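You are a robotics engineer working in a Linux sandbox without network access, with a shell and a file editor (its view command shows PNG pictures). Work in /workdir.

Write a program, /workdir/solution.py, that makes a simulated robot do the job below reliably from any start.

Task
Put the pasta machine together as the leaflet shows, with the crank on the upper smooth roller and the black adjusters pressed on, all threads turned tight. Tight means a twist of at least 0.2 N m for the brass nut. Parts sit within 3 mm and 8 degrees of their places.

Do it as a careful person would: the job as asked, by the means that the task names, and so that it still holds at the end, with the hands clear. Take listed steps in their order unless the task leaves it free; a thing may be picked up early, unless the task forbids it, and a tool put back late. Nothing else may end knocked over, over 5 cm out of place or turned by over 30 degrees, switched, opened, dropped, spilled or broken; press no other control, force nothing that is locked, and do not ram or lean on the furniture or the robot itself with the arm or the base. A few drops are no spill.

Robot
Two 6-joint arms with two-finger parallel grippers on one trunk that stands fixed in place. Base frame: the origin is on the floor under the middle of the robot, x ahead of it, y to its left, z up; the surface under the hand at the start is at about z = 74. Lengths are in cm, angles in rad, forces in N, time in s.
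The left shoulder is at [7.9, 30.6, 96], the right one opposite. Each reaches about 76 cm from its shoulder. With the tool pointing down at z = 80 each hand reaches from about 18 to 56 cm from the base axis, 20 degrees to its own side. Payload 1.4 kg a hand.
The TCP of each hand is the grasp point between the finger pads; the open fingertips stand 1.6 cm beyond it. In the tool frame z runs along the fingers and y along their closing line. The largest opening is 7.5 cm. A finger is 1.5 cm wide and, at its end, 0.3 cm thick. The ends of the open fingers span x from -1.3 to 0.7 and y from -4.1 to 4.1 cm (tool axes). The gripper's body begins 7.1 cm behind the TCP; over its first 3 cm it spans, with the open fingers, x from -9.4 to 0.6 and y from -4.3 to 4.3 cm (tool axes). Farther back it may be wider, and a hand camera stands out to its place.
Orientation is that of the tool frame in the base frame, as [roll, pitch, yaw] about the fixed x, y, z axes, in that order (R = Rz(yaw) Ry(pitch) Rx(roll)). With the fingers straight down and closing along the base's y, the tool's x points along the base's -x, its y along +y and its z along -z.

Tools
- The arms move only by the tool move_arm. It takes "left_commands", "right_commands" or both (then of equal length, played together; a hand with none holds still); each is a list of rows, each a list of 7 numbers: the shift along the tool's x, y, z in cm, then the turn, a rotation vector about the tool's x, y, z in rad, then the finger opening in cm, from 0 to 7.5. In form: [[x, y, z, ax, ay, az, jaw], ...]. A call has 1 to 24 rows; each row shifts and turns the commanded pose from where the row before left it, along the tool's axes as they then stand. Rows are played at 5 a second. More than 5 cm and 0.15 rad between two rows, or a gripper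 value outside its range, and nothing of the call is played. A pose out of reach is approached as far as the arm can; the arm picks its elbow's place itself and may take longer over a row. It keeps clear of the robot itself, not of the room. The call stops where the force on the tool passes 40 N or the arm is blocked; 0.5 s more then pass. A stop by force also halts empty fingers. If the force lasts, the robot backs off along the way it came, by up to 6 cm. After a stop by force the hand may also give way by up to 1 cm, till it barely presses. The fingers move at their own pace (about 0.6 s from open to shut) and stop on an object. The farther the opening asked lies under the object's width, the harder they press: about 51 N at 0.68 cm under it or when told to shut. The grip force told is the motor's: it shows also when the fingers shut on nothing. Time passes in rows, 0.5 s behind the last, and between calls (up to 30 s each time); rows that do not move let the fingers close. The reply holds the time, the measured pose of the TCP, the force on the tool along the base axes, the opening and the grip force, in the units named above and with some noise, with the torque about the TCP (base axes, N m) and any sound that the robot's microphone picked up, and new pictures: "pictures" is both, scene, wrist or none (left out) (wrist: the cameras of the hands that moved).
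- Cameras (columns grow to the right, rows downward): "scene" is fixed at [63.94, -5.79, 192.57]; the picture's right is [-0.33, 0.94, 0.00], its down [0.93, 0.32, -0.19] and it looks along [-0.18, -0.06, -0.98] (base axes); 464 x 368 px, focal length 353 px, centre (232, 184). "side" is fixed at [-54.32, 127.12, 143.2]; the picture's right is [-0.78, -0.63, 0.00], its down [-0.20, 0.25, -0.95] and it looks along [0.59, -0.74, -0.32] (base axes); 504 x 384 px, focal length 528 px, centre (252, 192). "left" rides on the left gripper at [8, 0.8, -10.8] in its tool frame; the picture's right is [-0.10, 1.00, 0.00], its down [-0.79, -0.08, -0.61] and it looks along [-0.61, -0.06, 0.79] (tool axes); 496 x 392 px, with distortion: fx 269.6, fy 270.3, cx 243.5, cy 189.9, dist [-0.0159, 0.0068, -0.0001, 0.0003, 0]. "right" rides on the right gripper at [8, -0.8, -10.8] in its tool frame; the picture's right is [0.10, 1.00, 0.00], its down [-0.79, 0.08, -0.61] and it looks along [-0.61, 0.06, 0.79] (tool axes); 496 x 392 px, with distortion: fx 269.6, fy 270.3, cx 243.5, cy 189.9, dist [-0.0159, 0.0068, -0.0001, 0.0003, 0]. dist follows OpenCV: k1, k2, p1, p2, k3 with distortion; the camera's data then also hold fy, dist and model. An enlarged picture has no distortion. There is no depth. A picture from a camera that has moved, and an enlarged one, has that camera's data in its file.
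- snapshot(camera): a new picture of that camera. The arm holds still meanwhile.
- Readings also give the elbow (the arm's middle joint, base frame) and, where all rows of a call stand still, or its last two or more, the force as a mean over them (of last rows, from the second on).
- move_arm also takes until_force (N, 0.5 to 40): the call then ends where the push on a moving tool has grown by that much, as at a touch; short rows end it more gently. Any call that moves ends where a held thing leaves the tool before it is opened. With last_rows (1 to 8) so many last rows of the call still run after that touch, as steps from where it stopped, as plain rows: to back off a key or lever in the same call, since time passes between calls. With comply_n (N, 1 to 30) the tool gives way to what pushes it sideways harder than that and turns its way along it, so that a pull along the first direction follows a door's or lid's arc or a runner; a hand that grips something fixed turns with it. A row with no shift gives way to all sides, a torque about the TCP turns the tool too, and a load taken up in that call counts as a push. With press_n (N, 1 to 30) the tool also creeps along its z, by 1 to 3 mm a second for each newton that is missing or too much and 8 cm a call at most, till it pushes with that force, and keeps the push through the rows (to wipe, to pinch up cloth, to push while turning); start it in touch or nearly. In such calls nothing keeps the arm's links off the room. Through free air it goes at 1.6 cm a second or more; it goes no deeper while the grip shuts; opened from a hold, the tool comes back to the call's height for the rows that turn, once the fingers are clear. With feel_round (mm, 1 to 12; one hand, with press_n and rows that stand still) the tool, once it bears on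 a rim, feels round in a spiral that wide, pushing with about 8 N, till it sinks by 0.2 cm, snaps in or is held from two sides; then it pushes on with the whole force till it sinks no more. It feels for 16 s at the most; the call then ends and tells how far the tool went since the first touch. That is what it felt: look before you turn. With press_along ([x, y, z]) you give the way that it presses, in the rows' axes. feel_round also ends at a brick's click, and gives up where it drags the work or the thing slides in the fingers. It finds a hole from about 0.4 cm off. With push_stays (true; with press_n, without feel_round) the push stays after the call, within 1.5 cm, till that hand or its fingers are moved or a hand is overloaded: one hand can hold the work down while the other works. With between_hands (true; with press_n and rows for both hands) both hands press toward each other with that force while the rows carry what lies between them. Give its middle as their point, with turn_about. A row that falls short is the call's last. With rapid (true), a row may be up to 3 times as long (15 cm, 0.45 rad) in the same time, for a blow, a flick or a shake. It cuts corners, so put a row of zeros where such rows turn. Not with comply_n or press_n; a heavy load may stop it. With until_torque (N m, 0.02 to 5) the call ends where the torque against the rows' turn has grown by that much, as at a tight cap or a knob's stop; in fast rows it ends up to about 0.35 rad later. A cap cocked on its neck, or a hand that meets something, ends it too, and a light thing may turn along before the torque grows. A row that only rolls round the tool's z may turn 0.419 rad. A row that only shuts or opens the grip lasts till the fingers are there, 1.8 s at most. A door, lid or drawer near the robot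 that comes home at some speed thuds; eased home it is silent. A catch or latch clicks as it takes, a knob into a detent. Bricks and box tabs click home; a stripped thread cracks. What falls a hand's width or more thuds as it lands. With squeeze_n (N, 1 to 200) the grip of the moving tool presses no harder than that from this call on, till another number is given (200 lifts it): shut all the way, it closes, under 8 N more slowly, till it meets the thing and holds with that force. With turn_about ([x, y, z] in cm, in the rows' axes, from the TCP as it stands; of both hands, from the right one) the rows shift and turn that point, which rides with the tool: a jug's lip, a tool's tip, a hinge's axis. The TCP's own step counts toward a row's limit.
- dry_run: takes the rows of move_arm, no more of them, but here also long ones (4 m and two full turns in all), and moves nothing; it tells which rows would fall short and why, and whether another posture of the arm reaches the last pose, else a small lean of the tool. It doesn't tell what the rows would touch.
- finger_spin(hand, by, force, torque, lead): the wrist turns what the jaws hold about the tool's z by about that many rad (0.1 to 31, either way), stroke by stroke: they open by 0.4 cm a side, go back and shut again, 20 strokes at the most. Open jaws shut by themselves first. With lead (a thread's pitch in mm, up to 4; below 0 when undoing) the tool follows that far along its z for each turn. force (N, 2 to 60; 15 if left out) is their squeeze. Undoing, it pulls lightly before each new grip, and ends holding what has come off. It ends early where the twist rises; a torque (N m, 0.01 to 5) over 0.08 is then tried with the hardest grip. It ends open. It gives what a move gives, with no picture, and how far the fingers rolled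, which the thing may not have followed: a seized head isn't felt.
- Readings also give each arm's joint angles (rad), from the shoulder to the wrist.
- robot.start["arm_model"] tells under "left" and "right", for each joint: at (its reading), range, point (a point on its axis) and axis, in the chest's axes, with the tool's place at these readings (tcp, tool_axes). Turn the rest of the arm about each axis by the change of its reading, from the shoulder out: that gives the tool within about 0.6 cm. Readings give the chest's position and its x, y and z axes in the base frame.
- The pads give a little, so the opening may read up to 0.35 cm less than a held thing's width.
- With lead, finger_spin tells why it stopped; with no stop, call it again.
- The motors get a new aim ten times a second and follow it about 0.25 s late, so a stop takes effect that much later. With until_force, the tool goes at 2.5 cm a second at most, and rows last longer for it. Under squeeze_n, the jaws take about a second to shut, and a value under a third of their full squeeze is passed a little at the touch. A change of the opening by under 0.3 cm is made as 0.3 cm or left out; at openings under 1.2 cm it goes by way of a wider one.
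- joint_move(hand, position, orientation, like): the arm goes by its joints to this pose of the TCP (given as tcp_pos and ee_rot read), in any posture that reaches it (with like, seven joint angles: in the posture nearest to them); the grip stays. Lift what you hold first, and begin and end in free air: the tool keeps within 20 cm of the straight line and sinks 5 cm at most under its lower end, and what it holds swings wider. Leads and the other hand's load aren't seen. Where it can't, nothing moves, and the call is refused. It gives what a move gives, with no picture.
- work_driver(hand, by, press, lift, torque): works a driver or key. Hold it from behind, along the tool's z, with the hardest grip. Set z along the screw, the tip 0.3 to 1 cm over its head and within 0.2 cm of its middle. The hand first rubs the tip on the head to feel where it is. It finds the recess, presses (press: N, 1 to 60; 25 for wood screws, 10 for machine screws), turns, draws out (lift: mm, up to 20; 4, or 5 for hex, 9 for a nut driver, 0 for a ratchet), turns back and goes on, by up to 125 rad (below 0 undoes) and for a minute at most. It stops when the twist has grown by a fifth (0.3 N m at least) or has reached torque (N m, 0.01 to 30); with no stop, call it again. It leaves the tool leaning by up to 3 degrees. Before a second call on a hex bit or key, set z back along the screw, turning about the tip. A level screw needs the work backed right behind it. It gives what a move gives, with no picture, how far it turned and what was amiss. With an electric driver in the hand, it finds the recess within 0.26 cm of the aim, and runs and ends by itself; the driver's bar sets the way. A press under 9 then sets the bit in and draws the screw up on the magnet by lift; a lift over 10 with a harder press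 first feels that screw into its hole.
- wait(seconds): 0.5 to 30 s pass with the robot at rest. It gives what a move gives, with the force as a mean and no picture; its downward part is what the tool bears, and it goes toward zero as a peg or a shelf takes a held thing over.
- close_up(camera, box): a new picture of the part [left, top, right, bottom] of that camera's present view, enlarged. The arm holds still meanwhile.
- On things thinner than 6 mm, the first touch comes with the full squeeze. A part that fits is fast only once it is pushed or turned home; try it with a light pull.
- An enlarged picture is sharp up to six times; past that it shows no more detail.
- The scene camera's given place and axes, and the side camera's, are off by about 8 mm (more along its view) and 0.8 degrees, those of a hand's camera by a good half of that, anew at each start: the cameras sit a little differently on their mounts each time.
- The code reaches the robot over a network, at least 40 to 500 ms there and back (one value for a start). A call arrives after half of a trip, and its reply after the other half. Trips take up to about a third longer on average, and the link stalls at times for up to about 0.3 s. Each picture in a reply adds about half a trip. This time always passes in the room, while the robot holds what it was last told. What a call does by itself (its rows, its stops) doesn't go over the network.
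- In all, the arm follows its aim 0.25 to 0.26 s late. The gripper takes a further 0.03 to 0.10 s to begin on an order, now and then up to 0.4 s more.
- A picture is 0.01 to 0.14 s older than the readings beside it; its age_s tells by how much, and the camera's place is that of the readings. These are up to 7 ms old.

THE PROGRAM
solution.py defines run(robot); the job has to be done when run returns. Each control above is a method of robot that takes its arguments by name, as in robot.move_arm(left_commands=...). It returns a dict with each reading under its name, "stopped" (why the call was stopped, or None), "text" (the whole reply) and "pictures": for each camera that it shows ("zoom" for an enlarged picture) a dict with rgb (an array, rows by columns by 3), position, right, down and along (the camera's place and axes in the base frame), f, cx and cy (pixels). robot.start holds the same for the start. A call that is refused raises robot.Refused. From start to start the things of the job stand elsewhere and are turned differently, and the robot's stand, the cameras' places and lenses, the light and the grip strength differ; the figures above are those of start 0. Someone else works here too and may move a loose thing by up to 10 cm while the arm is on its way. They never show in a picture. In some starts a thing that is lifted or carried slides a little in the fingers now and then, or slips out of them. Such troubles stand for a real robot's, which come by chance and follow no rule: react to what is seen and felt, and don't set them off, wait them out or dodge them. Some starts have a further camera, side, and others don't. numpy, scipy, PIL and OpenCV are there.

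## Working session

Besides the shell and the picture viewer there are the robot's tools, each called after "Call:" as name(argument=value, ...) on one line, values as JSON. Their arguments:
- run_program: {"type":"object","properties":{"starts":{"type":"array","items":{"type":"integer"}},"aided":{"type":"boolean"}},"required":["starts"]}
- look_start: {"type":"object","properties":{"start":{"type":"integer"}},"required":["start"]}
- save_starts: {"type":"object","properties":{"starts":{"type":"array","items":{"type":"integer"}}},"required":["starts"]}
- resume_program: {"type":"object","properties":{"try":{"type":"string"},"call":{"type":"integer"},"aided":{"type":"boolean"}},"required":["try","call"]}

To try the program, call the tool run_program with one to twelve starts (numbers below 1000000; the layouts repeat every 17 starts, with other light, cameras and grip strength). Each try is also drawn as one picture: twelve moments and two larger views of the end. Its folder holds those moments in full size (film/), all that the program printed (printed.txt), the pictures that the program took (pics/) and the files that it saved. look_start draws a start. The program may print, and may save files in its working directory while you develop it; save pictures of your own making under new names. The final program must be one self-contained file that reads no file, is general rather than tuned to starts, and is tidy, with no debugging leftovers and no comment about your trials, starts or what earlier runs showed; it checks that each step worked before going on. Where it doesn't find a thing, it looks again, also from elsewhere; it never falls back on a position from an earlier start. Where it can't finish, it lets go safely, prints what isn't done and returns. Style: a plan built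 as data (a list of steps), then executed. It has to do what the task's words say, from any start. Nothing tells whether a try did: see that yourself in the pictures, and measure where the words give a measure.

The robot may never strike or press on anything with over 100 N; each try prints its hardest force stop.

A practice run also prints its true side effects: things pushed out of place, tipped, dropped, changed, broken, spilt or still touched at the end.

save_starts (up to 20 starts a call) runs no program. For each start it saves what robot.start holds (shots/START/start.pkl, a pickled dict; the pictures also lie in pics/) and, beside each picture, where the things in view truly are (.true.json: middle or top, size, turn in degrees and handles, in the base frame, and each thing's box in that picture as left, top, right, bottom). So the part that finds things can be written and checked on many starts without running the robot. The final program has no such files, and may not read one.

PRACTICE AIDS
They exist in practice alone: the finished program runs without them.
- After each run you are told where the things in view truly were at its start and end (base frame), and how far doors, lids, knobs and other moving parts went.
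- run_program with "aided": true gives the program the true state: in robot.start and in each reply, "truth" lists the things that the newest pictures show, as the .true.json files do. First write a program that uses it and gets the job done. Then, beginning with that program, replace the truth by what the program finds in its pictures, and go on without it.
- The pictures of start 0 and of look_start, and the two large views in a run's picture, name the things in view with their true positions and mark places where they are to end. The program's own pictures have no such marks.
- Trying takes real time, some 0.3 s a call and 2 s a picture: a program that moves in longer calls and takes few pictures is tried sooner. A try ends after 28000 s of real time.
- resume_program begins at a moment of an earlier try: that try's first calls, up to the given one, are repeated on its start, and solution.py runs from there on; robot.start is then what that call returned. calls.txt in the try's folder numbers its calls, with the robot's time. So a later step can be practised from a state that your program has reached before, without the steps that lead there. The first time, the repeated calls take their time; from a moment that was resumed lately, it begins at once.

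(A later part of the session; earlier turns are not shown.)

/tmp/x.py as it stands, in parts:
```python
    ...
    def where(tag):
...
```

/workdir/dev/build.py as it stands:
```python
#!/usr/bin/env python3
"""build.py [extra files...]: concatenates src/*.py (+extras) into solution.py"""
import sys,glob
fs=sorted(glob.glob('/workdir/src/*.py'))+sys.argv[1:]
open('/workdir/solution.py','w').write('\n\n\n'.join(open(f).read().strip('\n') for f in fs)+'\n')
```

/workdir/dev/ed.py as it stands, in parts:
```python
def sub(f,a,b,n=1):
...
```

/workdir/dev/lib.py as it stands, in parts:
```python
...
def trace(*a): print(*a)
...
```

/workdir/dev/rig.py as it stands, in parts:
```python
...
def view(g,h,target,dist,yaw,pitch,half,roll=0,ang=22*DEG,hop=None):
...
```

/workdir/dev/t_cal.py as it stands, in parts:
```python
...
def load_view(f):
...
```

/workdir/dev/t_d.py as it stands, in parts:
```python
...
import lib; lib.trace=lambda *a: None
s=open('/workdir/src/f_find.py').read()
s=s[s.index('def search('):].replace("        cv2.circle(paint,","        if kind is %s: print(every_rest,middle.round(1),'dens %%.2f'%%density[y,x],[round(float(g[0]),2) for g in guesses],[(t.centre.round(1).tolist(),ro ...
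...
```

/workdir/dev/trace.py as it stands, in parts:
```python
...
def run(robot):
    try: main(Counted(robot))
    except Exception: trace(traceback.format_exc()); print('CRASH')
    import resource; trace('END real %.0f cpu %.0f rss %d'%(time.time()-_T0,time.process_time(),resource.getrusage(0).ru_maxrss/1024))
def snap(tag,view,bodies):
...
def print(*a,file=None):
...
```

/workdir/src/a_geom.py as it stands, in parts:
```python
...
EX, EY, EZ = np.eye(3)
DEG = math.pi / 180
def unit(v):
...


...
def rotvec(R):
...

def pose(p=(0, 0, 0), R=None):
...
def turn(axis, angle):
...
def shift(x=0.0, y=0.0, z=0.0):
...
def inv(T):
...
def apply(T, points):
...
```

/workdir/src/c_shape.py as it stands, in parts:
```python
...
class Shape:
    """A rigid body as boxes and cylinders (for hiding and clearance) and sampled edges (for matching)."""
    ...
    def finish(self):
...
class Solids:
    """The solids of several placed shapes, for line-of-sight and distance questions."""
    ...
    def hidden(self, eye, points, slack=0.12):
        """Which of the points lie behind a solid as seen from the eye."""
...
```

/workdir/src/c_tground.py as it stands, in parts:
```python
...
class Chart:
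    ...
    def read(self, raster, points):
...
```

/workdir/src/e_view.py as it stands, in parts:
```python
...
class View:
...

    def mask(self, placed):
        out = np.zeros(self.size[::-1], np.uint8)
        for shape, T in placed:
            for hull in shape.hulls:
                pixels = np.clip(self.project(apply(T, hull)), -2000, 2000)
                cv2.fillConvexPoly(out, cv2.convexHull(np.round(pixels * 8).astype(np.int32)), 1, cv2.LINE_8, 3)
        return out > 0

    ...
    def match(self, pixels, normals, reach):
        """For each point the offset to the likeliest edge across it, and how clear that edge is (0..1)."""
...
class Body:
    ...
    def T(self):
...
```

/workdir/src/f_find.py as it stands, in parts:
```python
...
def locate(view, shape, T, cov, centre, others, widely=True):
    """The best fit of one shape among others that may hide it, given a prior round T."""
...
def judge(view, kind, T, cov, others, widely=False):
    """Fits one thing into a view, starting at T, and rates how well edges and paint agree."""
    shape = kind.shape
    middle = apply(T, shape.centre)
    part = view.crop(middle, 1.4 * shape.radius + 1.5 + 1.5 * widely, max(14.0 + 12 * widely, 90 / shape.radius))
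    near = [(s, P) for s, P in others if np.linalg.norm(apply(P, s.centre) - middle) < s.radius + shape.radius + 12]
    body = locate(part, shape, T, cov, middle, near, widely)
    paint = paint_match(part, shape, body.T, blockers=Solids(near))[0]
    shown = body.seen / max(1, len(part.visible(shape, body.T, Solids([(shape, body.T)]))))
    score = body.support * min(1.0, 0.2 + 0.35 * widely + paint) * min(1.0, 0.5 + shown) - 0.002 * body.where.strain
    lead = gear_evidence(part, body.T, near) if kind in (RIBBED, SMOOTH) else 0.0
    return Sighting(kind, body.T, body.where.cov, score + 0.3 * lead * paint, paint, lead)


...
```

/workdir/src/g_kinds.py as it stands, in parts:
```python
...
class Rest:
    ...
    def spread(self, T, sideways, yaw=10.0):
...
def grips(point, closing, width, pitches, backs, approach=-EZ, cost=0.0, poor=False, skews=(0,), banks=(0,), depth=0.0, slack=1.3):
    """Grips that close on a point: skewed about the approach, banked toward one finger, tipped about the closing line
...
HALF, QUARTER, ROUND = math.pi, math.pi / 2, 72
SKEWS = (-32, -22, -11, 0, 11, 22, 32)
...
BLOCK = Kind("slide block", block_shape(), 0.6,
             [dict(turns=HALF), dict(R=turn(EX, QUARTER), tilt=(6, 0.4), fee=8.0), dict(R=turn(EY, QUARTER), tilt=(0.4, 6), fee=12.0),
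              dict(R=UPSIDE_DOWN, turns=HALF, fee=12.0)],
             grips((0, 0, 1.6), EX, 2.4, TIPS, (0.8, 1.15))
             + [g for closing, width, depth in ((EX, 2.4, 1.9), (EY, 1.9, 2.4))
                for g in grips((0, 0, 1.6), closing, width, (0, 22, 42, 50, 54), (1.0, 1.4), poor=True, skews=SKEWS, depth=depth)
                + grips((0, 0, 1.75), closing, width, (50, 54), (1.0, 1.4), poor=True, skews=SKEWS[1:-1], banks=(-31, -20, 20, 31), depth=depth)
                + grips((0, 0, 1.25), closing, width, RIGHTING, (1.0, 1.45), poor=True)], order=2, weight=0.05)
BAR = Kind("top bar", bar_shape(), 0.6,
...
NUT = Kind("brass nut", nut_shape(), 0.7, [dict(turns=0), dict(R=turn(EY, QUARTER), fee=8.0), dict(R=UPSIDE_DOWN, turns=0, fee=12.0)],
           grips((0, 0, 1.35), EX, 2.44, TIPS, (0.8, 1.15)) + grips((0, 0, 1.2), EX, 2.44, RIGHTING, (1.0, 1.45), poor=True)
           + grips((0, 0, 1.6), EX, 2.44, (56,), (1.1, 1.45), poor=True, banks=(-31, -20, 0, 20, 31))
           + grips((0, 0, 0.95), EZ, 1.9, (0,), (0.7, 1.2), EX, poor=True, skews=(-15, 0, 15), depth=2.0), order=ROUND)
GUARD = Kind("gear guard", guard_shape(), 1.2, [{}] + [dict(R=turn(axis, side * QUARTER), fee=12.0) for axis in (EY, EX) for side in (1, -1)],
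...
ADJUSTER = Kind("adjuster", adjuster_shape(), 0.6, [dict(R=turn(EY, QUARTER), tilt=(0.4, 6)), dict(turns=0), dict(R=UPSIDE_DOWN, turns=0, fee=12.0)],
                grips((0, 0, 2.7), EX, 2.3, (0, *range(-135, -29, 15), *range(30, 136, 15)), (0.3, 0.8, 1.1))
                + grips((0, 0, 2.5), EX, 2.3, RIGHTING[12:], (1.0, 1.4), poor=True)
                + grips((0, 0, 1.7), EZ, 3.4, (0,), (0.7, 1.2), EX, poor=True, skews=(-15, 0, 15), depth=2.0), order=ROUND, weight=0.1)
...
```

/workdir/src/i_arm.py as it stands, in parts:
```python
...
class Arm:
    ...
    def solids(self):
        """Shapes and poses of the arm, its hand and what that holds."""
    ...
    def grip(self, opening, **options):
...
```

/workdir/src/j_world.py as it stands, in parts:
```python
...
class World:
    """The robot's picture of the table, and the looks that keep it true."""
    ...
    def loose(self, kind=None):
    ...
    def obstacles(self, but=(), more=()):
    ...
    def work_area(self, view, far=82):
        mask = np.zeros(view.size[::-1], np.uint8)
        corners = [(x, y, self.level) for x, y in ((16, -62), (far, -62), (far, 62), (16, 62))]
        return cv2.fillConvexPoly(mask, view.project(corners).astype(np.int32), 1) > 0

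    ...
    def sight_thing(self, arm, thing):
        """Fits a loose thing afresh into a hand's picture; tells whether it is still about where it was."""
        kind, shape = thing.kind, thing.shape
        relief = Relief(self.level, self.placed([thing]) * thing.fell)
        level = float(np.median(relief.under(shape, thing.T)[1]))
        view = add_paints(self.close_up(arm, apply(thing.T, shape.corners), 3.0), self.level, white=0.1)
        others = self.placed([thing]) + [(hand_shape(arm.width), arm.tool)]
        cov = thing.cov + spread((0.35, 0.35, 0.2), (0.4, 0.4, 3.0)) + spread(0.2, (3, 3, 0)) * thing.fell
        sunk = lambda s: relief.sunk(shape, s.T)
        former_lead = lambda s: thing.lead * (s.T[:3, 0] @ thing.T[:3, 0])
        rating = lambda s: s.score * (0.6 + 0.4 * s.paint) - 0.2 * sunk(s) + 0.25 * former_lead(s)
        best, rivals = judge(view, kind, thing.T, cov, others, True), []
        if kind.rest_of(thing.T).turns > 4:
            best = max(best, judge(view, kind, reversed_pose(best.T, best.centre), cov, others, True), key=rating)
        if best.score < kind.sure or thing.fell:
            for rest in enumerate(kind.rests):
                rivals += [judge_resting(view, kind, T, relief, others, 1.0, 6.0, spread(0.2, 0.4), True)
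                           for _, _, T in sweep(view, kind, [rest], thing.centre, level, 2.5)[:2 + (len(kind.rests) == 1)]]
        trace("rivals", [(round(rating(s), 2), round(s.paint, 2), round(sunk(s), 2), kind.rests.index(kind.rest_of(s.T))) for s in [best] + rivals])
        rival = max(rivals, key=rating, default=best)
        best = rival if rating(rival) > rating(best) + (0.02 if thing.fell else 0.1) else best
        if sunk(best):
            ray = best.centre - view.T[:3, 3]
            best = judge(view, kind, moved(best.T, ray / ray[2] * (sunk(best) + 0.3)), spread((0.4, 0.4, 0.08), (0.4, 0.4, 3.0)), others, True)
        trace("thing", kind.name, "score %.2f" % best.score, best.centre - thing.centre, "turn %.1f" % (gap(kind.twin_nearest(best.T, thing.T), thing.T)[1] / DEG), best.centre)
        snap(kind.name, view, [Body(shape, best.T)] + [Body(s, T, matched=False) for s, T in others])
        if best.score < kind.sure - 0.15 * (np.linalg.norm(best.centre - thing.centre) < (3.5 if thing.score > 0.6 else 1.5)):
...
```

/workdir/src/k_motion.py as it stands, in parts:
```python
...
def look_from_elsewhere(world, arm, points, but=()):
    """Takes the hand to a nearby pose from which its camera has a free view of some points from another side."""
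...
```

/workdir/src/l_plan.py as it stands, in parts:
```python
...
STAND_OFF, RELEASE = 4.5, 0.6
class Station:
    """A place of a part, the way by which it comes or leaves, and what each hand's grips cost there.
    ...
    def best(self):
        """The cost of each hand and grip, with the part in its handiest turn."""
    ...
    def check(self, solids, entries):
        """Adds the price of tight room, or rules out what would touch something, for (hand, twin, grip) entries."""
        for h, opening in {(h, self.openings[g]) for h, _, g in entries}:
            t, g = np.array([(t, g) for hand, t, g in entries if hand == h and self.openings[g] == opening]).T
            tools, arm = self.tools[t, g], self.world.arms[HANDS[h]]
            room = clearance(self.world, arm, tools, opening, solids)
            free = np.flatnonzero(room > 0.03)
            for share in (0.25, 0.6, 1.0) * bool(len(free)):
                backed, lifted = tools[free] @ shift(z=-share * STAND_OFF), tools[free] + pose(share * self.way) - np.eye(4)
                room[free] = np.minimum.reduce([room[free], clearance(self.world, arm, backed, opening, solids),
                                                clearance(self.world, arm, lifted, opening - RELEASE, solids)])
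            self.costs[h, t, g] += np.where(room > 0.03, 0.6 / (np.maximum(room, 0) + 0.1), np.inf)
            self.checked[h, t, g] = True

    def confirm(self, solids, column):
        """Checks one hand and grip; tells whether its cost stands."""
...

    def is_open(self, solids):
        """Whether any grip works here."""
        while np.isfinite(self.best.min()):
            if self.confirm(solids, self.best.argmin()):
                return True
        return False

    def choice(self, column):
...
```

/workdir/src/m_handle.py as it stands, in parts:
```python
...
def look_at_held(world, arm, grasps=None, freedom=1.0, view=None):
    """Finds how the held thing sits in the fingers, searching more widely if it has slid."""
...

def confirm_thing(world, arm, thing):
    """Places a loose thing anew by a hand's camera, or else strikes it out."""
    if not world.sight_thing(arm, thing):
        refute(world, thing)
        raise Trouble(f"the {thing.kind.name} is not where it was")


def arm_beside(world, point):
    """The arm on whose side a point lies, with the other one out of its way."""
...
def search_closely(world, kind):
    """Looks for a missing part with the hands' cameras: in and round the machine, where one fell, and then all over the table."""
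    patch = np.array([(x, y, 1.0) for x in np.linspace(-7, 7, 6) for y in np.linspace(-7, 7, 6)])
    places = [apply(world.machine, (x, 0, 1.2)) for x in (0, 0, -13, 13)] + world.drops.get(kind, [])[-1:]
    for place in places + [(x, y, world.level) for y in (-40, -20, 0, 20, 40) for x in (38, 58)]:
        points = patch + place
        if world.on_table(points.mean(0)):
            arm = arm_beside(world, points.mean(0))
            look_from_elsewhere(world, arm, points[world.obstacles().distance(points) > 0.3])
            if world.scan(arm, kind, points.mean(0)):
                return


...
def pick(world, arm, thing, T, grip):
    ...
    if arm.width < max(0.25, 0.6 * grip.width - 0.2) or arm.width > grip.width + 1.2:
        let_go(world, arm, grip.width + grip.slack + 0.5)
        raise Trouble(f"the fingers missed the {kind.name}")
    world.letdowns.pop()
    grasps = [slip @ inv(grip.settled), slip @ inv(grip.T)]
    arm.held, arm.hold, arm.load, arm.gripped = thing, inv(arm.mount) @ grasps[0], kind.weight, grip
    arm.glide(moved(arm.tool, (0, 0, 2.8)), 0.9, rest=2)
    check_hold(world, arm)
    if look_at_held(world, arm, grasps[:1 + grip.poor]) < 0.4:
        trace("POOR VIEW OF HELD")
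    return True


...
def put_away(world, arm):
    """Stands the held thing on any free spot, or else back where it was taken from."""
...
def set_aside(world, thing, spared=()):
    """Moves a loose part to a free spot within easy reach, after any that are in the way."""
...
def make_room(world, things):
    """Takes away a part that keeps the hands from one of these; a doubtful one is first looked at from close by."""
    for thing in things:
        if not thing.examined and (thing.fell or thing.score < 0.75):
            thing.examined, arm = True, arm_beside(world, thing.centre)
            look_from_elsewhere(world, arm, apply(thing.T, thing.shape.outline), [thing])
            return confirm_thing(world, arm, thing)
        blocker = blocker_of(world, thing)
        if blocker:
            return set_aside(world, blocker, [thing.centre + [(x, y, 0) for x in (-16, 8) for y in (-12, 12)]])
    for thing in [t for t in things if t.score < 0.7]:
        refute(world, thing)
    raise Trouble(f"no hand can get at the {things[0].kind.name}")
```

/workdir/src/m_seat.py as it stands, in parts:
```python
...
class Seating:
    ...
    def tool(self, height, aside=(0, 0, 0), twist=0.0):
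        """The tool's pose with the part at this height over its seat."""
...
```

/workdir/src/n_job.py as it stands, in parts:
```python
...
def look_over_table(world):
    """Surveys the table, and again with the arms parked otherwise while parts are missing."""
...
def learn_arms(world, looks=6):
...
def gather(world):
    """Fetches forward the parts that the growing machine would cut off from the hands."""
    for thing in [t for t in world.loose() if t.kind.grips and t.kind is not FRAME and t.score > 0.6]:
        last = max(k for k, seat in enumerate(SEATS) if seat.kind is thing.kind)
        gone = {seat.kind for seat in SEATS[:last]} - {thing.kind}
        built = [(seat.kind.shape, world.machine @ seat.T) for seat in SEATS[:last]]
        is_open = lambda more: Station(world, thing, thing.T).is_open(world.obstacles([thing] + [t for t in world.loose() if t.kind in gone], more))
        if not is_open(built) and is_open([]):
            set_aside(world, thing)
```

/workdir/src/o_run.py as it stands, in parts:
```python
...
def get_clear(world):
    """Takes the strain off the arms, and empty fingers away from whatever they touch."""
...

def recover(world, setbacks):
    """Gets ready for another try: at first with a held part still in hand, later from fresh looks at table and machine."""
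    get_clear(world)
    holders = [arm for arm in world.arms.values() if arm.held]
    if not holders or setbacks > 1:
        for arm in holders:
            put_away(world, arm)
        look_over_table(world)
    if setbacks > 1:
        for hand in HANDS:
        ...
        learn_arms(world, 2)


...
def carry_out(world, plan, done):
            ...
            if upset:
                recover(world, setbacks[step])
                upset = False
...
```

```bash
cd /workdir/dev; cat > t_q.py <<'E'
from t_cal import *
import re
rows={}
for f in sorted(glob.glob('../runs/0[45]*/log.txt')):
    L=open(f).read().split('\n'); armed=False
    for l in L:
        if ' pick ' in l: armed=True
        m=re.match(r'c(\d+) .* held (slide block|brass nut|adjuster) support ([\d.]+)',l)
        if m and armed: armed=False; rows.setdefault(m[2],[]).append((float(m[3]),f[8:19],int(m[1])))
        elif ' held ' in l: armed=False
for k,v in rows.items():
    s=np.array([x[0] for x in v]); print(k,len(s),np.percentile(s,[2,10,25,50,75]))
    out=[]
    for sup,run,c in sorted(v)[:14]:
        p=f'../runs/{run}/ov/{c:04d}_held.pkl'
        if not os.path.exists(p): continue
        d=pickle.load(open(p,'rb')); view=load_view(p); shape=eval(d['bodies'][0][0]); T=d['bodies'][0][1]
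        def mk(n):
            if isinstance(n,str): return eval(n)
            s=Shape(); s.solid_list=n; return s.finish()
        others=[(mk(n),P) for n,P,_ in d['bodies'][1:]]; tool=others[0][1]
        cov=spread(np.array([0.25, 0.1, 0.25]), np.array([2.0, 4.0, 2.0]), tool); C=pose(shape.centre)
        base=locate(view,shape,T,cov,tool[:3,3],others).support
        alt=[locate(view,shape,T@C@turn(a,j*QUARTER)@inv(C),cov,tool[:3,3],others).support for a in (EX,EY) for j in (1,2,3)]
        out.append('%s:%d %.2f>%.2f'%(run[9:],c,base,max(alt)))
    print('  '.join(out))
E
sed -i 's/^import re/import re,os/' t_q.py; python3 t_q.py
```

```text
slide block 237 [0.629 0.77  0.87  0.9   0.92 ]
97:417 0.77>0.48  81:671 0.67>0.52  98:347 0.70>0.49  54:87 0.84>0.57  96:778 0.67>0.90  69:89 0.66>0.48  54:72 0.67>0.43  69:359 0.73>0.59  78:502 0.66>0.40  81:638 0.66>0.50  92:357 0.67>0.51  96:651 0.67>0.92  69:73 0.73>0.56  66:373 0.70>0.55
adjuster 93 [0.637 0.69  0.74  0.8   0.84 ]
55:834 0.85>0.48  97:872 0.73>0.35  79:1464 0.65>0.44  80:1282 0.67>0.40  92:814 0.67>0.51  53:701 0.69>0.43  52:139 0.74>0.54  56:869 0.67>0.42  56:907 0.70>0.42  58:775 0.70>0.43  88:799 0.72>0.43  89:1220 0.69>0.49  90:779 0.65>0.43  93:850 0.71>0.44
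brass nut 76 [0.645 0.71  0.778 0.865 0.89 ]
69:472 0.60>0.50  97:85 0.75>0.56  80:790 0.68>0.49  53:350 0.69>0.47  86:917 0.72>0.57  60:243 0.73>0.40  78:902 0.71>0.56  92:451 0.70>0.40  58:573 0.73>0.47  61:759 0.72>0.51  95:829 0.72>0.57  53:527 0.72>0.65  58:415 0.75>0.41  80:119 0.74>0.55
```

```bash
cd /workdir/dev; python3 - <<'E'
from ed import sub
sub('j_world.py','((16, -62), (far, -62), (far, 62), (16, 62))','((16, -67), (far, -67), (far, 67), (16, 67))')
sub('m_handle.py','for y in (-40, -20, 0, 20, 40) for x in (38, 58)]','for y in (-40, -20, 0, 20, 40, -57, 57) for x in (38, 58)]')
sub('e_view.py','''    def mask(self, placed):''','''    def grazes(self, point):
        """Whether the camera sees a point from hardly above the table."""
        return unit(self.T[:3, 3] - point)[2] < 0.33

    def mask(self, placed):''')
sub('f_find.py','''    """Fits one thing into a view, starting at T, and rates how well edges and paint agree."""''',
'''    """Fits one thing into a view, starting at T, and rates how well edges and paint agree.

    From close by, clear edges make up for paint, and in a low view paint tells nothing: the sides mirror the table."""''')
sub('f_find.py','''    shown = body.seen / max(1,''','''    if widely:
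        paint = float(np.clip(5 * (body.support - 0.65) + 5 * view.grazes(middle), paint, 1))
    shown = body.seen / max(1,''')
sub('j_world.py','''        cov = thing.cov + spread((0.35, 0.35, 0.2)''','''        if thing.score > 0.6 and Solids(others).hidden(view.T[:3, 3], apply(thing.T, shape.spots)).mean() > 0.8:
            return True
        cov = thing.cov + spread((0.35, 0.35, 0.2)''')
sub('j_world.py','''        trace("rivals",''','''        rivals = [s for s in rivals if not view.grazes(thing.centre) or np.linalg.norm(s.centre - thing.centre) < 2.5]
        trace("rivals",''')
sub('m_handle.py','''def confirm_thing(world, arm, thing):
    """Places a loose thing anew by a hand's camera, or else strikes it out."""
    if not world.sight_thing(arm, thing):
''','''def examine(world, thing):
    """Places a loose thing anew by a look from above, or else strikes it out."""
    thing.examined, arm = True, arm_beside(world, thing.centre)
    look_from_elsewhere(world, arm, apply(thing.T, thing.shape.outline), [thing])
    if not world.sight_thing(arm, thing):
''')
sub('m_handle.py','''    confirm_thing(world, arm, thing)
    T = kind''','''    if not world.sight_thing(arm, thing):
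        examine(world, thing)
        return False
    T = kind''')
sub('m_handle.py','''            thing.examined, arm = True, arm_beside(world, thing.centre)
            look_from_elsewhere(world, arm, apply(thing.T, thing.shape.outline), [thing])
            return confirm_thing(world, arm, thing)
''','''            return examine(world, thing)
''')
sub('m_handle.py','''    if look_at_held(world, arm, grasps[:1 + grip.poor]) < 0.4:
        trace("POOR VIEW OF HELD")
    return True
''','''    support = look_at_held(world, arm, grasps[:1 + grip.poor])
    if support < 0.76 and kind.shape.radius < 2.5 and is_turned_over(world, arm, support):
        trace("POOR: TURNED OVER")
        thing.T = tool @ arm.grasp
        put_away(world, arm)
    return bool(arm.held)


def is_turned_over(world, arm, support):
    """Whether a small part fits the picture of the fingers much better with another side up."""
    hold, centre = arm.hold, pose(arm.held.shape.centre)
    grasps = [arm.grasp @ centre @ turn(axis, k * QUARTER) @ inv(centre) for axis in (EX, EY) for k in (1, 2, 3)]
    if look_at_held(world, arm, grasps) < support + 0.1:
        arm.hold = hold
    return arm.hold is not hold
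''')
sub('l_plan.py','''            self.costs[h, t, g] += np.where(room > 0.03, 0.6 / (np.maximum(room, 0) + 0.1), np.inf)
''','''            eyes = (tools @ shift(z=-STAND_OFF) @ arm.mount)[:, :3, 3]
            blind = solids.hidden(apply(self.poses[0], self.thing.shape.centre), eyes) & (not self.final)
            self.costs[h, t, g] += np.where(room > 0.03, 0.6 / (np.maximum(room, 0) + 0.1) + 6 * blind, np.inf)
''')
sub('l_plan.py','''    def is_open(self, solids):
        """Whether any grip works here."""
        while np.isfinite(self.best.min()):
            if self.confirm(solids, self.best.argmin()):
                return True
        return False
''','''    def least_cost(self, solids):
        """The cost of the best grip that works here."""
        prices = np.tile([g.cost for g in self.grips], 2)
        while np.isfinite(self.best.min()) and not self.confirm(solids, (self.best + prices).argmin()):
            pass
        return (self.best + prices).min()

    def is_open(self, solids):
        return np.isfinite(self.least_cost(solids))
''')
sub('n_job.py','''    """Fetches forward the parts that the growing machine would cut off from the hands."""''','''    """Fetches forward the parts that the growing machine would cut off from the hands, or leave only bad grips on."""''')
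sub('n_job.py','''        is_open = lambda more: Station(world, thing, thing.T).is_open(world.obstacles([thing] + [t for t in world.loose() if t.kind in gone], more))
        if not is_open(built) and is_open([]):
''','''        cost = lambda more: Station(world, thing, thing.T).least_cost(world.obstacles([thing] + [t for t in world.loose() if t.kind in gone], more))
        later = cost(built)
        if later > 7 and later > cost([]) + 1.5:
''')
sub('o_run.py','''def recover(world, setbacks):''','''def recover(world, step, setbacks):''')
sub('o_run.py','''    if not holders or setbacks > 1:''','''    if not holders or setbacks > 1 or step.action is not install:''')
sub('o_run.py','recover(world, setbacks[step])','recover(world, step, setbacks[step])')
sub('g_kinds.py','''                for g in grips((0, 0, 1.6), closing, width, (0, 22, 42, 50, 54), (1.0, 1.4), poor=True, skews=SKEWS, depth=depth)
                + grips((0, 0, 1.75), closing, width, (50, 54), (1.0, 1.4), poor=True, skews=SKEWS[1:-1], banks=(-31, -20, 20, 31), depth=depth)
''','''                for g in grips((0, 0, 1.35), closing, width, (0, 22, 42, 50, 54, 56), (1.0, 1.4), poor=True, skews=SKEWS, depth=depth)
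                + [g for z, bank, cost in ((1.25, 12, 0), (1.3, 20, 1), (1.55, 31, 8))
                   for g in grips((0, 0, z), closing, width, (54, 56), (1.4,), -EZ, cost, True, SKEWS[1:-1], (-bank, bank), depth)]
''')
sub('g_kinds.py','''           + grips((0, 0, 1.6), EX, 2.44, (56,), (1.1, 1.45), poor=True, banks=(-31, -20, 0, 20, 31))
''','''           + grips((0, 0, 1.35), EX, 2.44, (56,), (1.1, 1.4), poor=True, banks=(-20, -12, 0, 12, 20))
           + grips((0, 0, 1.6), EX, 2.44, (56,), (1.4,), cost=6, poor=True, banks=(-31, 31))
''')
E
grep -n "confirm_thing" ../src/*.py; sed -n 137,160p ../src/c_shape.py; (timeout 550 python3 t_plan.py 13 16 7 > /tmp/a.txt &) ; timeout 550 python3 t_plan.py 14 12 9; sleep 20; cat /tmp/a.txt
```

```text
    def hidden(self, eye, points, slack=0.12):
        """Which of the points lie behind a solid as seen from the eye."""
        rays = points - eye
        length = np.linalg.norm(rays, axis=1)
        rays = rays / length[:, None]
        offset = self.frames[:, :3, 3] - eye
        depth = offset @ rays.T
        near = (offset ** 2).sum(1)[:, None] - depth ** 2 < self.size[:, None] ** 2
        solid, ray = np.nonzero(near & (depth - self.size[:, None] < length))
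        R = self.frames[solid, :3, :3]
        o, d = np.einsum("nij,ni->nj", R, -offset[solid]), np.einsum("nij,ni->nj", R, rays[ray])
        half = np.maximum(self.halves[solid] - 0.03, 0.01)
        d[np.abs(d) < 1e-9] = 1e-9
        t1, t2 = (-half - o) / d, (half - o) / d
        enter, leave = np.minimum(t1, t2).max(1), np.maximum(t1, t2).min(1)
        a, b = (d[:, :2] ** 2).sum(1), (o[:, :2] * d[:, :2]).sum(1)
        root = b * b - a * ((o[:, :2] ** 2).sum(1) - half[:, 0] ** 2)
        is_round, spread = self.round[solid], np.sqrt(np.maximum(root, 0))
        enter = np.where(is_round, np.maximum(enter, (-b - spread) / a), enter)
        leave = np.where(is_round, np.minimum(leave, (-b + spread) / a), leave)
        out = np.zeros(len(points), bool)
        out[ray[(enter < leave) & (leave > 0) & (enter < length[ray] - slack)]] = True
        return out

14 crR22~ berth[39.0, 2.0] | R33 R50 L22 L11 roL30p~ roL11 L11 R33 R42 blR56~ blL11 blL58p~ blR22 R33 R11 nuR42~ nuL0 nuR50~ nuR0 guL56~ guL11 adR29~ adL0 adR44~ adR0 R22 64s
12 crR11~ blR11~ nuR0~ nuL22~ berth[37.0, 9.0] | frR56~ frL33 R33 L11 L22 L20 L22 L11 L11 R22 L22 R33 baL33p~ baL0 R0 L0 guL56p~ guR33~ guR11 adR43~ adR0 adR30~ adL0 crR0~ crL33 47s
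9 crR0~ blL22~ blR33~ berth[39.0, 6.0] | R33 frR50~ frL42 L15 L15 L0 L0 L22 R11 R50 blL50~ blR11 baR11p~ baL22 baR42p~ baR11 L0 R0 guL56~ guL11 adR45~ adL0 adR42~ adR0 R22 58s
13 crL0~ adR1~ berth[39.0, 0.0] | R42 R50 L22 L11 L15 L11 blL50p~ blL11 blR50p~ blR11 blL54p~ blL11 blR57p~ blR11 R22 R22 nuR33~ nuL0 R0 guL50~ guL11 adR31~ adL0 adR45~ adR0 crL33p~ crR22 147s
```

```bash
cd /workdir; sleep 100; cat /tmp/a.txt; cat > /tmp/x.py <<'E'
_pick=pick
def pick(world,arm,thing,T,grip):
    r=np.linalg.norm(thing.centre[:2]-arm.kin.root[:2])
    trace('GRIP',thing.kind.name,'r %.1f tilt %.0f rv %s w %.1f cost %.1f'%(r,math.degrees(math.acos(-grip.T[2,2])),(rotvec(grip.T@inv(grip.settled))/DEG).round(0),grip.width,grip.cost),grip.T[:3,3])
    return _pick(world,arm,thing,T,grip)
def main(robot):
    world=World(robot); look_over_table(world); learn_arms(world,4)
    far=lambda t:min(np.linalg.norm(t.centre[:2]-a.kin.root[:2]) for a in world.arms.values())
    for _ in range(7):
        todo=sorted([t for t in world.loose() if t.kind in (BLOCK,NUT,ADJUSTER) and far(t)>62 and t.score>.6 and t.shifts<2],key=far)
        if not todo: break
        try: set_aside(world,todo[0])
        except Trouble as e:
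            trace('TROUBLE',e); print(e); get_clear(world)
            for a in world.arms.values():
                if a.held: put_away(world,a)
            look_over_table(world)
E
python3 dev/build.py dev/trace.py /tmp/x.py
```

```text
13 crL0~ adR1~ berth[39.0, 0.0] | R42 R50 L22 L11 L15 L11 blL50p~ blL11 blR50p~ blR11 blL54p~ blL11 blR57p~ blR11 R22 R22 nuR33~ nuL0 R0 guL50~ guL11 adR31~ adL0 adR45~ adR0 crL33p~ crR22 147s
16 crL0~ blL0~ blR11~ berth[39.0, 2.0] | R50 R50 L22 L11 L10 roL28p~ roL22 L11 R11 L11 L22 R22 baR11p~ baR11 nuR42~ nuL0 nuR52p~ nuR0 guL56~ guL22 adR3~ adR30~ adL0 adR1~ adR45~ adR0 crL42p~ crR22 72s
7 crL0~ nuR11~ berth[39.0, -3.0] | R33 R33 L22 L11 L22 L15 L22 R33 R33 blL50p~ blR22 R22 baR0p~ baR11 R0 nuR42~ nuR0 guL56p~ guL11 adR26~ adL0 adR3~ adR30~ adR0 crL50p~ crR22 65s
```

Call:
run_program(starts=[98,99,81,82,64,65])

```text
start 98: the program ran to its end; ended at 238 s after 109 calls; force stops 0; side effects: none; picture: runs/052_start98/film.png
truly, at the start (base frame, cm): machine base middle [54.6, 2.0, 80.6], turned -92.0 degrees; smooth roller middle [43.8, 32.3, 76.6], turned -90.0 degrees; ribbed roller middle [50.3, 32.3, 76.6], turned -90.0 degrees; smooth roller middle [56.8, 32.2, 76.6], turned -90.0 degrees; ribbed roller middle [37.3, 32.3, 76.6], turned -90.0 degrees; slide block middle [65.9, 9.2, 75.0], turned 172.0 degrees; slide block middle [70.5, 4.7, 75.0], turned -74.0 degrees; side frame middle [65.0, -22.4, 79.9], turned -73.0 degrees; top bar middle [46.1, -22.3, 76.3], turned -112.0 degrees; slide block middle [73.2, -5.1, 75.0], turned 149.0 degrees; slide block middle [67.8, -8.7, 75.0], turned 178.0 degrees; side frame middle [67.1, -29.1, 79.9], turned -73.0 degrees; top bar middle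 [36.0, -36.0, 75.1], turned 4.0 degrees; gear guard middle [68.3, 20.3, 79.4], turned 149.0 degrees; crank handle middle [39.6, 5.6, 75.0], turned -114.0 degrees; brass nut middle [49.9, -35.5, 74.9], turned -47.0 degrees
truly, at the end (base frame, cm): machine base middle [54.6, 2.0, 80.6], turned -92.0 degrees; smooth roller middle [43.8, 32.3, 76.6], turned -90.0 degrees; ribbed roller middle [50.3, 32.3, 76.6], turned -90.0 degrees; smooth roller middle [56.7, 32.2, 76.6], turned -90.0 degrees; ribbed roller middle [37.3, 32.3, 76.6], turned -90.0 degrees; slide block middle [43.9, 47.4, 75.0], turned 180.0 degrees; slide block middle [54.2, 46.7, 75.0], turned -92.0 degrees; side frame middle [65.0, -22.4, 79.9], turned -73.0 degrees; top bar middle [46.1, -22.3, 76.3], turned -112.0 degrees; slide block middle [45.7, -48.9, 75.0], turned 83.0 degrees; slide block middle [41.7, 18.0, 75.0], turned -123.0 degrees; side frame middle [67.1, -29.1, 79.9], turned -73.0 degrees; top bar middle [36.0, -36.0, 75.1], turned 4.0 degrees; gear guard middle [68.3, 20.3, 79.4], turned 149.0 degrees; crank handle middle [39.6, 5.6, 75.0], turned -114.0 degrees; brass nut middle [49.9, -35.5, 74.9], turned -47.0 degrees

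start 99: the program ran to its end; ended at 271 s after 137 calls; force stops 0; side effects: none; picture: runs/052_start99/film.png
truly, at the start (base frame, cm): machine base middle [55.4, 6.3, 80.6], turned -89.0 degrees; smooth roller middle [45.7, 34.1, 76.6], turned -74.0 degrees; ribbed roller middle [51.9, 35.9, 76.6], turned -74.0 degrees; smooth roller middle [68.4, 43.5, 75.3], turned -83.0 degrees; ribbed roller middle [39.5, 32.2, 76.6], turned -74.0 degrees; slide block middle [67.3, 0.7, 75.0], turned 104.0 degrees; slide block middle [38.5, -13.2, 75.0], turned 165.0 degrees; side frame middle [56.3, -24.2, 79.9], turned -69.0 degrees; top bar middle [38.4, -26.6, 76.1], turned -136.0 degrees; slide block middle [77.4, 28.9, 75.0], turned 139.0 degrees; slide block middle [34.2, -13.1, 75.0], turned -180.0 degrees; side frame middle [58.8, -30.7, 79.9], turned -69.0 degrees; top bar middle [39.2, -44.0, 75.1], turned -164.0 degrees; gear guard middle [70.5, 17.0, 79.4], turned -26.0 degrees; crank handle middle [42.4, -2.1, 75.0], turned -90.0 degrees; brass nut middle [71.1, -25.3, 74.9], turned -180.0 degrees
truly, at the end (base frame, cm): machine base middle [55.4, 6.3, 80.6], turned -89.0 degrees; smooth roller middle [45.7, 34.1, 76.6], turned -74.0 degrees; ribbed roller middle [51.9, 35.9, 76.6], turned -74.0 degrees; smooth roller middle [68.4, 43.5, 75.3], turned -83.0 degrees; ribbed roller middle [39.5, 32.2, 76.6], turned -74.0 degrees; slide block middle [41.9, 7.5, 75.0], turned 89.0 degrees; slide block middle [38.5, -13.2, 75.0], turned 165.0 degrees; side frame middle [56.3, -24.2, 79.9], turned -69.0 degrees; top bar middle [38.4, -26.6, 76.1], turned -136.0 degrees; slide block middle [43.3, -10.8, 75.0], turned 88.0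 degrees; slide block middle [34.2, -13.1, 75.0], turned -180.0 degrees; side frame middle [53.0, -44.7, 79.1], turned -60.0 degrees; top bar middle [39.2, -44.0, 75.1], turned -164.0 degrees; gear guard middle [70.5, 17.0, 79.4], turned -26.0 degrees; crank handle middle [42.4, -2.1, 75.0], turned -90.0 degrees; brass nut middle [41.7, 13.8, 74.9], turned -149.0 degrees

start 81: the program ran to its end; ended at 337 s after 187 calls; force stops 0; side effects: none; picture: runs/052_start81/film.png
truly, at the start (base frame, cm): machine base middle [54.6, 2.0, 80.6], turned -92.0 degrees; smooth roller middle [43.8, 32.3, 76.6], turned -90.0 degrees; ribbed roller middle [50.3, 32.3, 76.6], turned -90.0 degrees; smooth roller middle [56.8, 32.2, 76.6], turned -90.0 degrees; ribbed roller middle [37.3, 32.3, 76.6], turned -90.0 degrees; slide block middle [65.9, 9.2, 75.0], turned 172.0 degrees; slide block middle [70.5, 4.7, 75.0], turned -74.0 degrees; side frame middle [65.0, -22.4, 79.9], turned -73.0 degrees; top bar middle [46.1, -22.3, 76.3], turned -112.0 degrees; slide block middle [73.2, -5.1, 75.0], turned 149.0 degrees; slide block middle [67.8, -8.7, 75.0], turned 178.0 degrees; side frame middle [67.1, -29.1, 79.9], turned -73.0 degrees; top bar middle [36.0, -36.0, 75.1], turned 4.0 degrees; gear guard middle [68.3, 20.3, 79.4], turned 149.0 degrees; crank handle middle [39.6, 5.6, 75.0], turned -114.0 degrees; brass nut middle [49.9, -35.5, 74.9], turned -47.0 degrees
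truly, at the end (base frame, cm): machine base middle [54.6, 2.0, 80.6], turned -92.0 degrees; smooth roller middle [43.8, 32.3, 76.6], turned -90.0 degrees; ribbed roller middle [50.3, 32.3, 76.6], turned -90.0 degrees; smooth roller middle [56.8, 32.2, 76.6], turned -90.0 degrees; ribbed roller middle [37.3, 32.3, 76.6], turned -90.0 degrees; slide block middle [43.9, 47.5, 75.0], turned 179.0 degrees; slide block middle [53.3, 47.3, 75.0], turned -23.0 degrees; side frame middle [65.0, -22.4, 79.9], turned -73.0 degrees; top bar middle [46.1, -22.3, 76.3], turned -112.0 degrees; slide block middle [49.8, -53.3, 75.0], turned -117.0 degrees; slide block middle [42.4, -44.1, 74.9], turned 115.0 degrees; side frame middle [67.1, -29.1, 79.9], turned -73.0 degrees; top bar middle [36.0, -36.0, 75.1], turned 4.0 degrees; gear guard middle [68.5, 20.4, 79.4], turned 149.0 degrees; crank handle middle [39.6, 5.6, 75.0], turned -114.0 degrees; brass nut middle [49.9, -35.5, 74.9], turned -47.0 degrees
the slide block slipped out of the fingers
the slide block slipped out of the fingers

start 82: the program ran to its end; ended at 201 s after 107 calls; force stops 0; side effects: none; picture: runs/052_start82/film.png
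truly, at the start (base frame, cm): machine base middle [55.4, 6.3, 80.6], turned -89.0 degrees; smooth roller middle [45.7, 34.1, 76.6], turned -74.0 degrees; ribbed roller middle [51.9, 35.9, 76.6], turned -74.0 degrees; smooth roller middle [68.4, 43.5, 75.3], turned -83.0 degrees; ribbed roller middle [39.5, 32.2, 76.6], turned -74.0 degrees; slide block middle [67.3, 0.7, 75.0], turned 104.0 degrees; slide block middle [38.5, -13.2, 75.0], turned 165.0 degrees; side frame middle [56.3, -24.2, 79.9], turned -69.0 degrees; top bar middle [38.4, -26.6, 76.1], turned -136.0 degrees; slide block middle [77.4, 28.9, 75.0], turned 139.0 degrees; slide block middle [34.2, -13.1, 75.0], turned -180.0 degrees; side frame middle [58.8, -30.7, 79.9], turned -69.0 degrees; top bar middle [39.2, -44.0, 75.1], turned -164.0 degrees; gear guard middle [70.5, 17.0, 79.4], turned -26.0 degrees; crank handle middle [42.4, -2.1, 75.0], turned -90.0 degrees; brass nut middle [71.1, -25.3, 74.9], turned -180.0 degrees
truly, at the end (base frame, cm): machine base middle [55.4, 6.3, 80.6], turned -89.0 degrees; smooth roller middle [45.7, 34.1, 76.6], turned -74.0 degrees; ribbed roller middle [51.9, 35.9, 76.6], turned -74.0 degrees; smooth roller middle [68.4, 43.5, 75.3], turned -83.0 degrees; ribbed roller middle [39.5, 32.2, 76.6], turned -74.0 degrees; slide block middle [42.5, 7.4, 75.0], turned 123.0 degrees; slide block middle [38.5, -13.2, 75.0], turned 165.0 degrees; side frame middle [56.3, -24.2, 79.9], turned -69.0 degrees; top bar middle [38.4, -26.6, 76.1], turned -136.0 degrees; slide block middle [42.1, -8.6, 75.0], turned 118.0 degrees; slide block middle [34.2, -13.1, 75.0], turned -180.0 degrees; side frame middle [46.4, -44.1, 79.1], turned -150.0 degrees; top bar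 middle [39.2, -44.0, 75.1], turned -164.0 degrees; gear guard middle [70.5, 17.0, 79.4], turned -26.0 degrees; crank handle middle [42.4, -2.1, 75.0], turned -90.0 degrees; brass nut middle [41.7, 13.0, 74.9], turned -171.0 degrees

start 64: the program ran to its end; ended at 302 s after 143 calls; force stops 0; side effects: none; picture: runs/052_start64/film.png
truly, at the start (base frame, cm): machine base middle [54.6, 2.0, 80.6], turned -92.0 degrees; smooth roller middle [43.8, 32.3, 76.6], turned -90.0 degrees; ribbed roller middle [50.3, 32.3, 76.6], turned -90.0 degrees; smooth roller middle [56.8, 32.2, 76.6], turned -90.0 degrees; ribbed roller middle [37.3, 32.3, 76.6], turned -90.0 degrees; slide block middle [65.9, 9.2, 75.0], turned 172.0 degrees; slide block middle [70.5, 4.7, 75.0], turned -74.0 degrees; side frame middle [65.0, -22.4, 79.9], turned -73.0 degrees; top bar middle [46.1, -22.3, 76.3], turned -112.0 degrees; slide block middle [73.2, -5.1, 75.0], turned 149.0 degrees; slide block middle [67.8, -8.7, 75.0], turned 178.0 degrees; side frame middle [67.1, -29.1, 79.9], turned -73.0 degrees; top bar middle [36.0, -36.0, 75.1], turned 4.0 degrees; gear guard middle [68.3, 20.3, 79.4], turned 149.0 degrees; crank handle middle [39.6, 5.6, 75.0], turned -114.0 degrees; brass nut middle [49.9, -35.5, 74.9], turned -47.0 degrees
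truly, at the end (base frame, cm): machine base middle [54.6, 2.0, 80.6], turned -92.0 degrees; smooth roller middle [43.8, 32.3, 76.6], turned -90.0 degrees; ribbed roller middle [50.3, 32.3, 76.6], turned -90.0 degrees; smooth roller middle [56.8, 32.2, 76.6], turned -90.0 degrees; ribbed roller middle [37.3, 32.3, 76.6], turned -90.0 degrees; slide block middle [45.7, 47.1, 75.0], turned -177.0 degrees; slide block middle [54.3, 47.2, 75.0], turned -27.0 degrees; side frame middle [65.0, -22.4, 79.9], turned -73.0 degrees; top bar middle [46.1, -22.3, 76.3], turned -112.0 degrees; slide block middle [54.3, -42.9, 75.0], turned 108.0 degrees; slide block middle [45.4, -49.1, 75.0], turned 149.0 degrees; side frame middle [67.1, -29.1, 79.9], turned -73.0 degrees; top bar middle [36.0, -36.0, 75.1], turned 4.0 degrees; gear guard middle [68.3, 20.3, 79.4], turned 149.0 degrees; crank handle middle [39.6, 5.6, 75.0], turned -114.0 degrees; brass nut middle [49.9, -35.5, 74.9], turned -47.0 degrees
no hand can get at the slide block

start 65: the program ran to its end; ended at 484 s after 299 calls; force stops 0; side effects: none; picture: runs/052_start65/film.png
truly, at the start (base frame, cm): machine base middle [55.4, 6.3, 80.6], turned -89.0 degrees; smooth roller middle [45.7, 34.1, 76.6], turned -74.0 degrees; ribbed roller middle [51.9, 35.9, 76.6], turned -74.0 degrees; smooth roller middle [68.4, 43.5, 75.3], turned -83.0 degrees; ribbed roller middle [39.5, 32.2, 76.6], turned -74.0 degrees; slide block middle [67.3, 0.7, 75.0], turned 104.0 degrees; slide block middle [38.5, -13.2, 75.0], turned 165.0 degrees; side frame middle [56.3, -24.2, 79.9], turned -69.0 degrees; top bar middle [38.4, -26.6, 76.1], turned -136.0 degrees; slide block middle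 [77.4, 28.9, 75.0], turned 139.0 degrees; slide block middle [34.2, -13.1, 75.0], turned -180.0 degrees; side frame middle [58.8, -30.7, 79.9], turned -69.0 degrees; top bar middle [39.2, -44.0, 75.1], turned -164.0 degrees; gear guard middle [70.5, 17.0, 79.4], turned -26.0 degrees; crank handle middle [42.4, -2.1, 75.0], turned -90.0 degrees; brass nut middle [71.1, -25.3, 74.9], turned -180.0 degrees
truly, at the end (base frame, cm): machine base middle [55.4, 6.3, 80.6], turned -89.0 degrees; smooth roller middle [45.7, 34.1, 76.6], turned -74.0 degrees; ribbed roller middle [51.9, 35.9, 76.6], turned -74.0 degrees; smooth roller middle [68.4, 43.5, 75.3], turned -83.0 degrees; ribbed roller middle [39.5, 32.2, 76.6], turned -74.0 degrees; slide block middle [40.5, -7.7, 75.0], turned 89.0 degrees; slide block middle [38.5, -13.2, 75.0], turned 165.0 degrees; side frame middle [56.3, -24.2, 79.9], turned -69.0 degrees; top bar middle [38.4, -26.6, 76.1], turned -136.0 degrees; slide block middle [79.1, 30.9, 74.9], turned 138.0 degrees; slide block middle [34.2, -13.1, 75.0], turned -180.0 degrees; side frame middle [44.3, -41.6, 79.1], turned -150.0 degrees; top bar middle [39.2, -44.0, 75.1], turned -164.0 degrees; gear guard middle [70.5, 17.0, 79.4], turned -26.0 degrees; crank handle middle [42.4, -2.1, 75.0], turned -90.0 degrees; brass nut middle [40.1, 13.7, 74.9], turned -149.0 degrees
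the fingers missed the slide block
no hand can get at the slide block
no hand can get at the slide block
no hand can get at the slide block
no hand can get at the slide block
```

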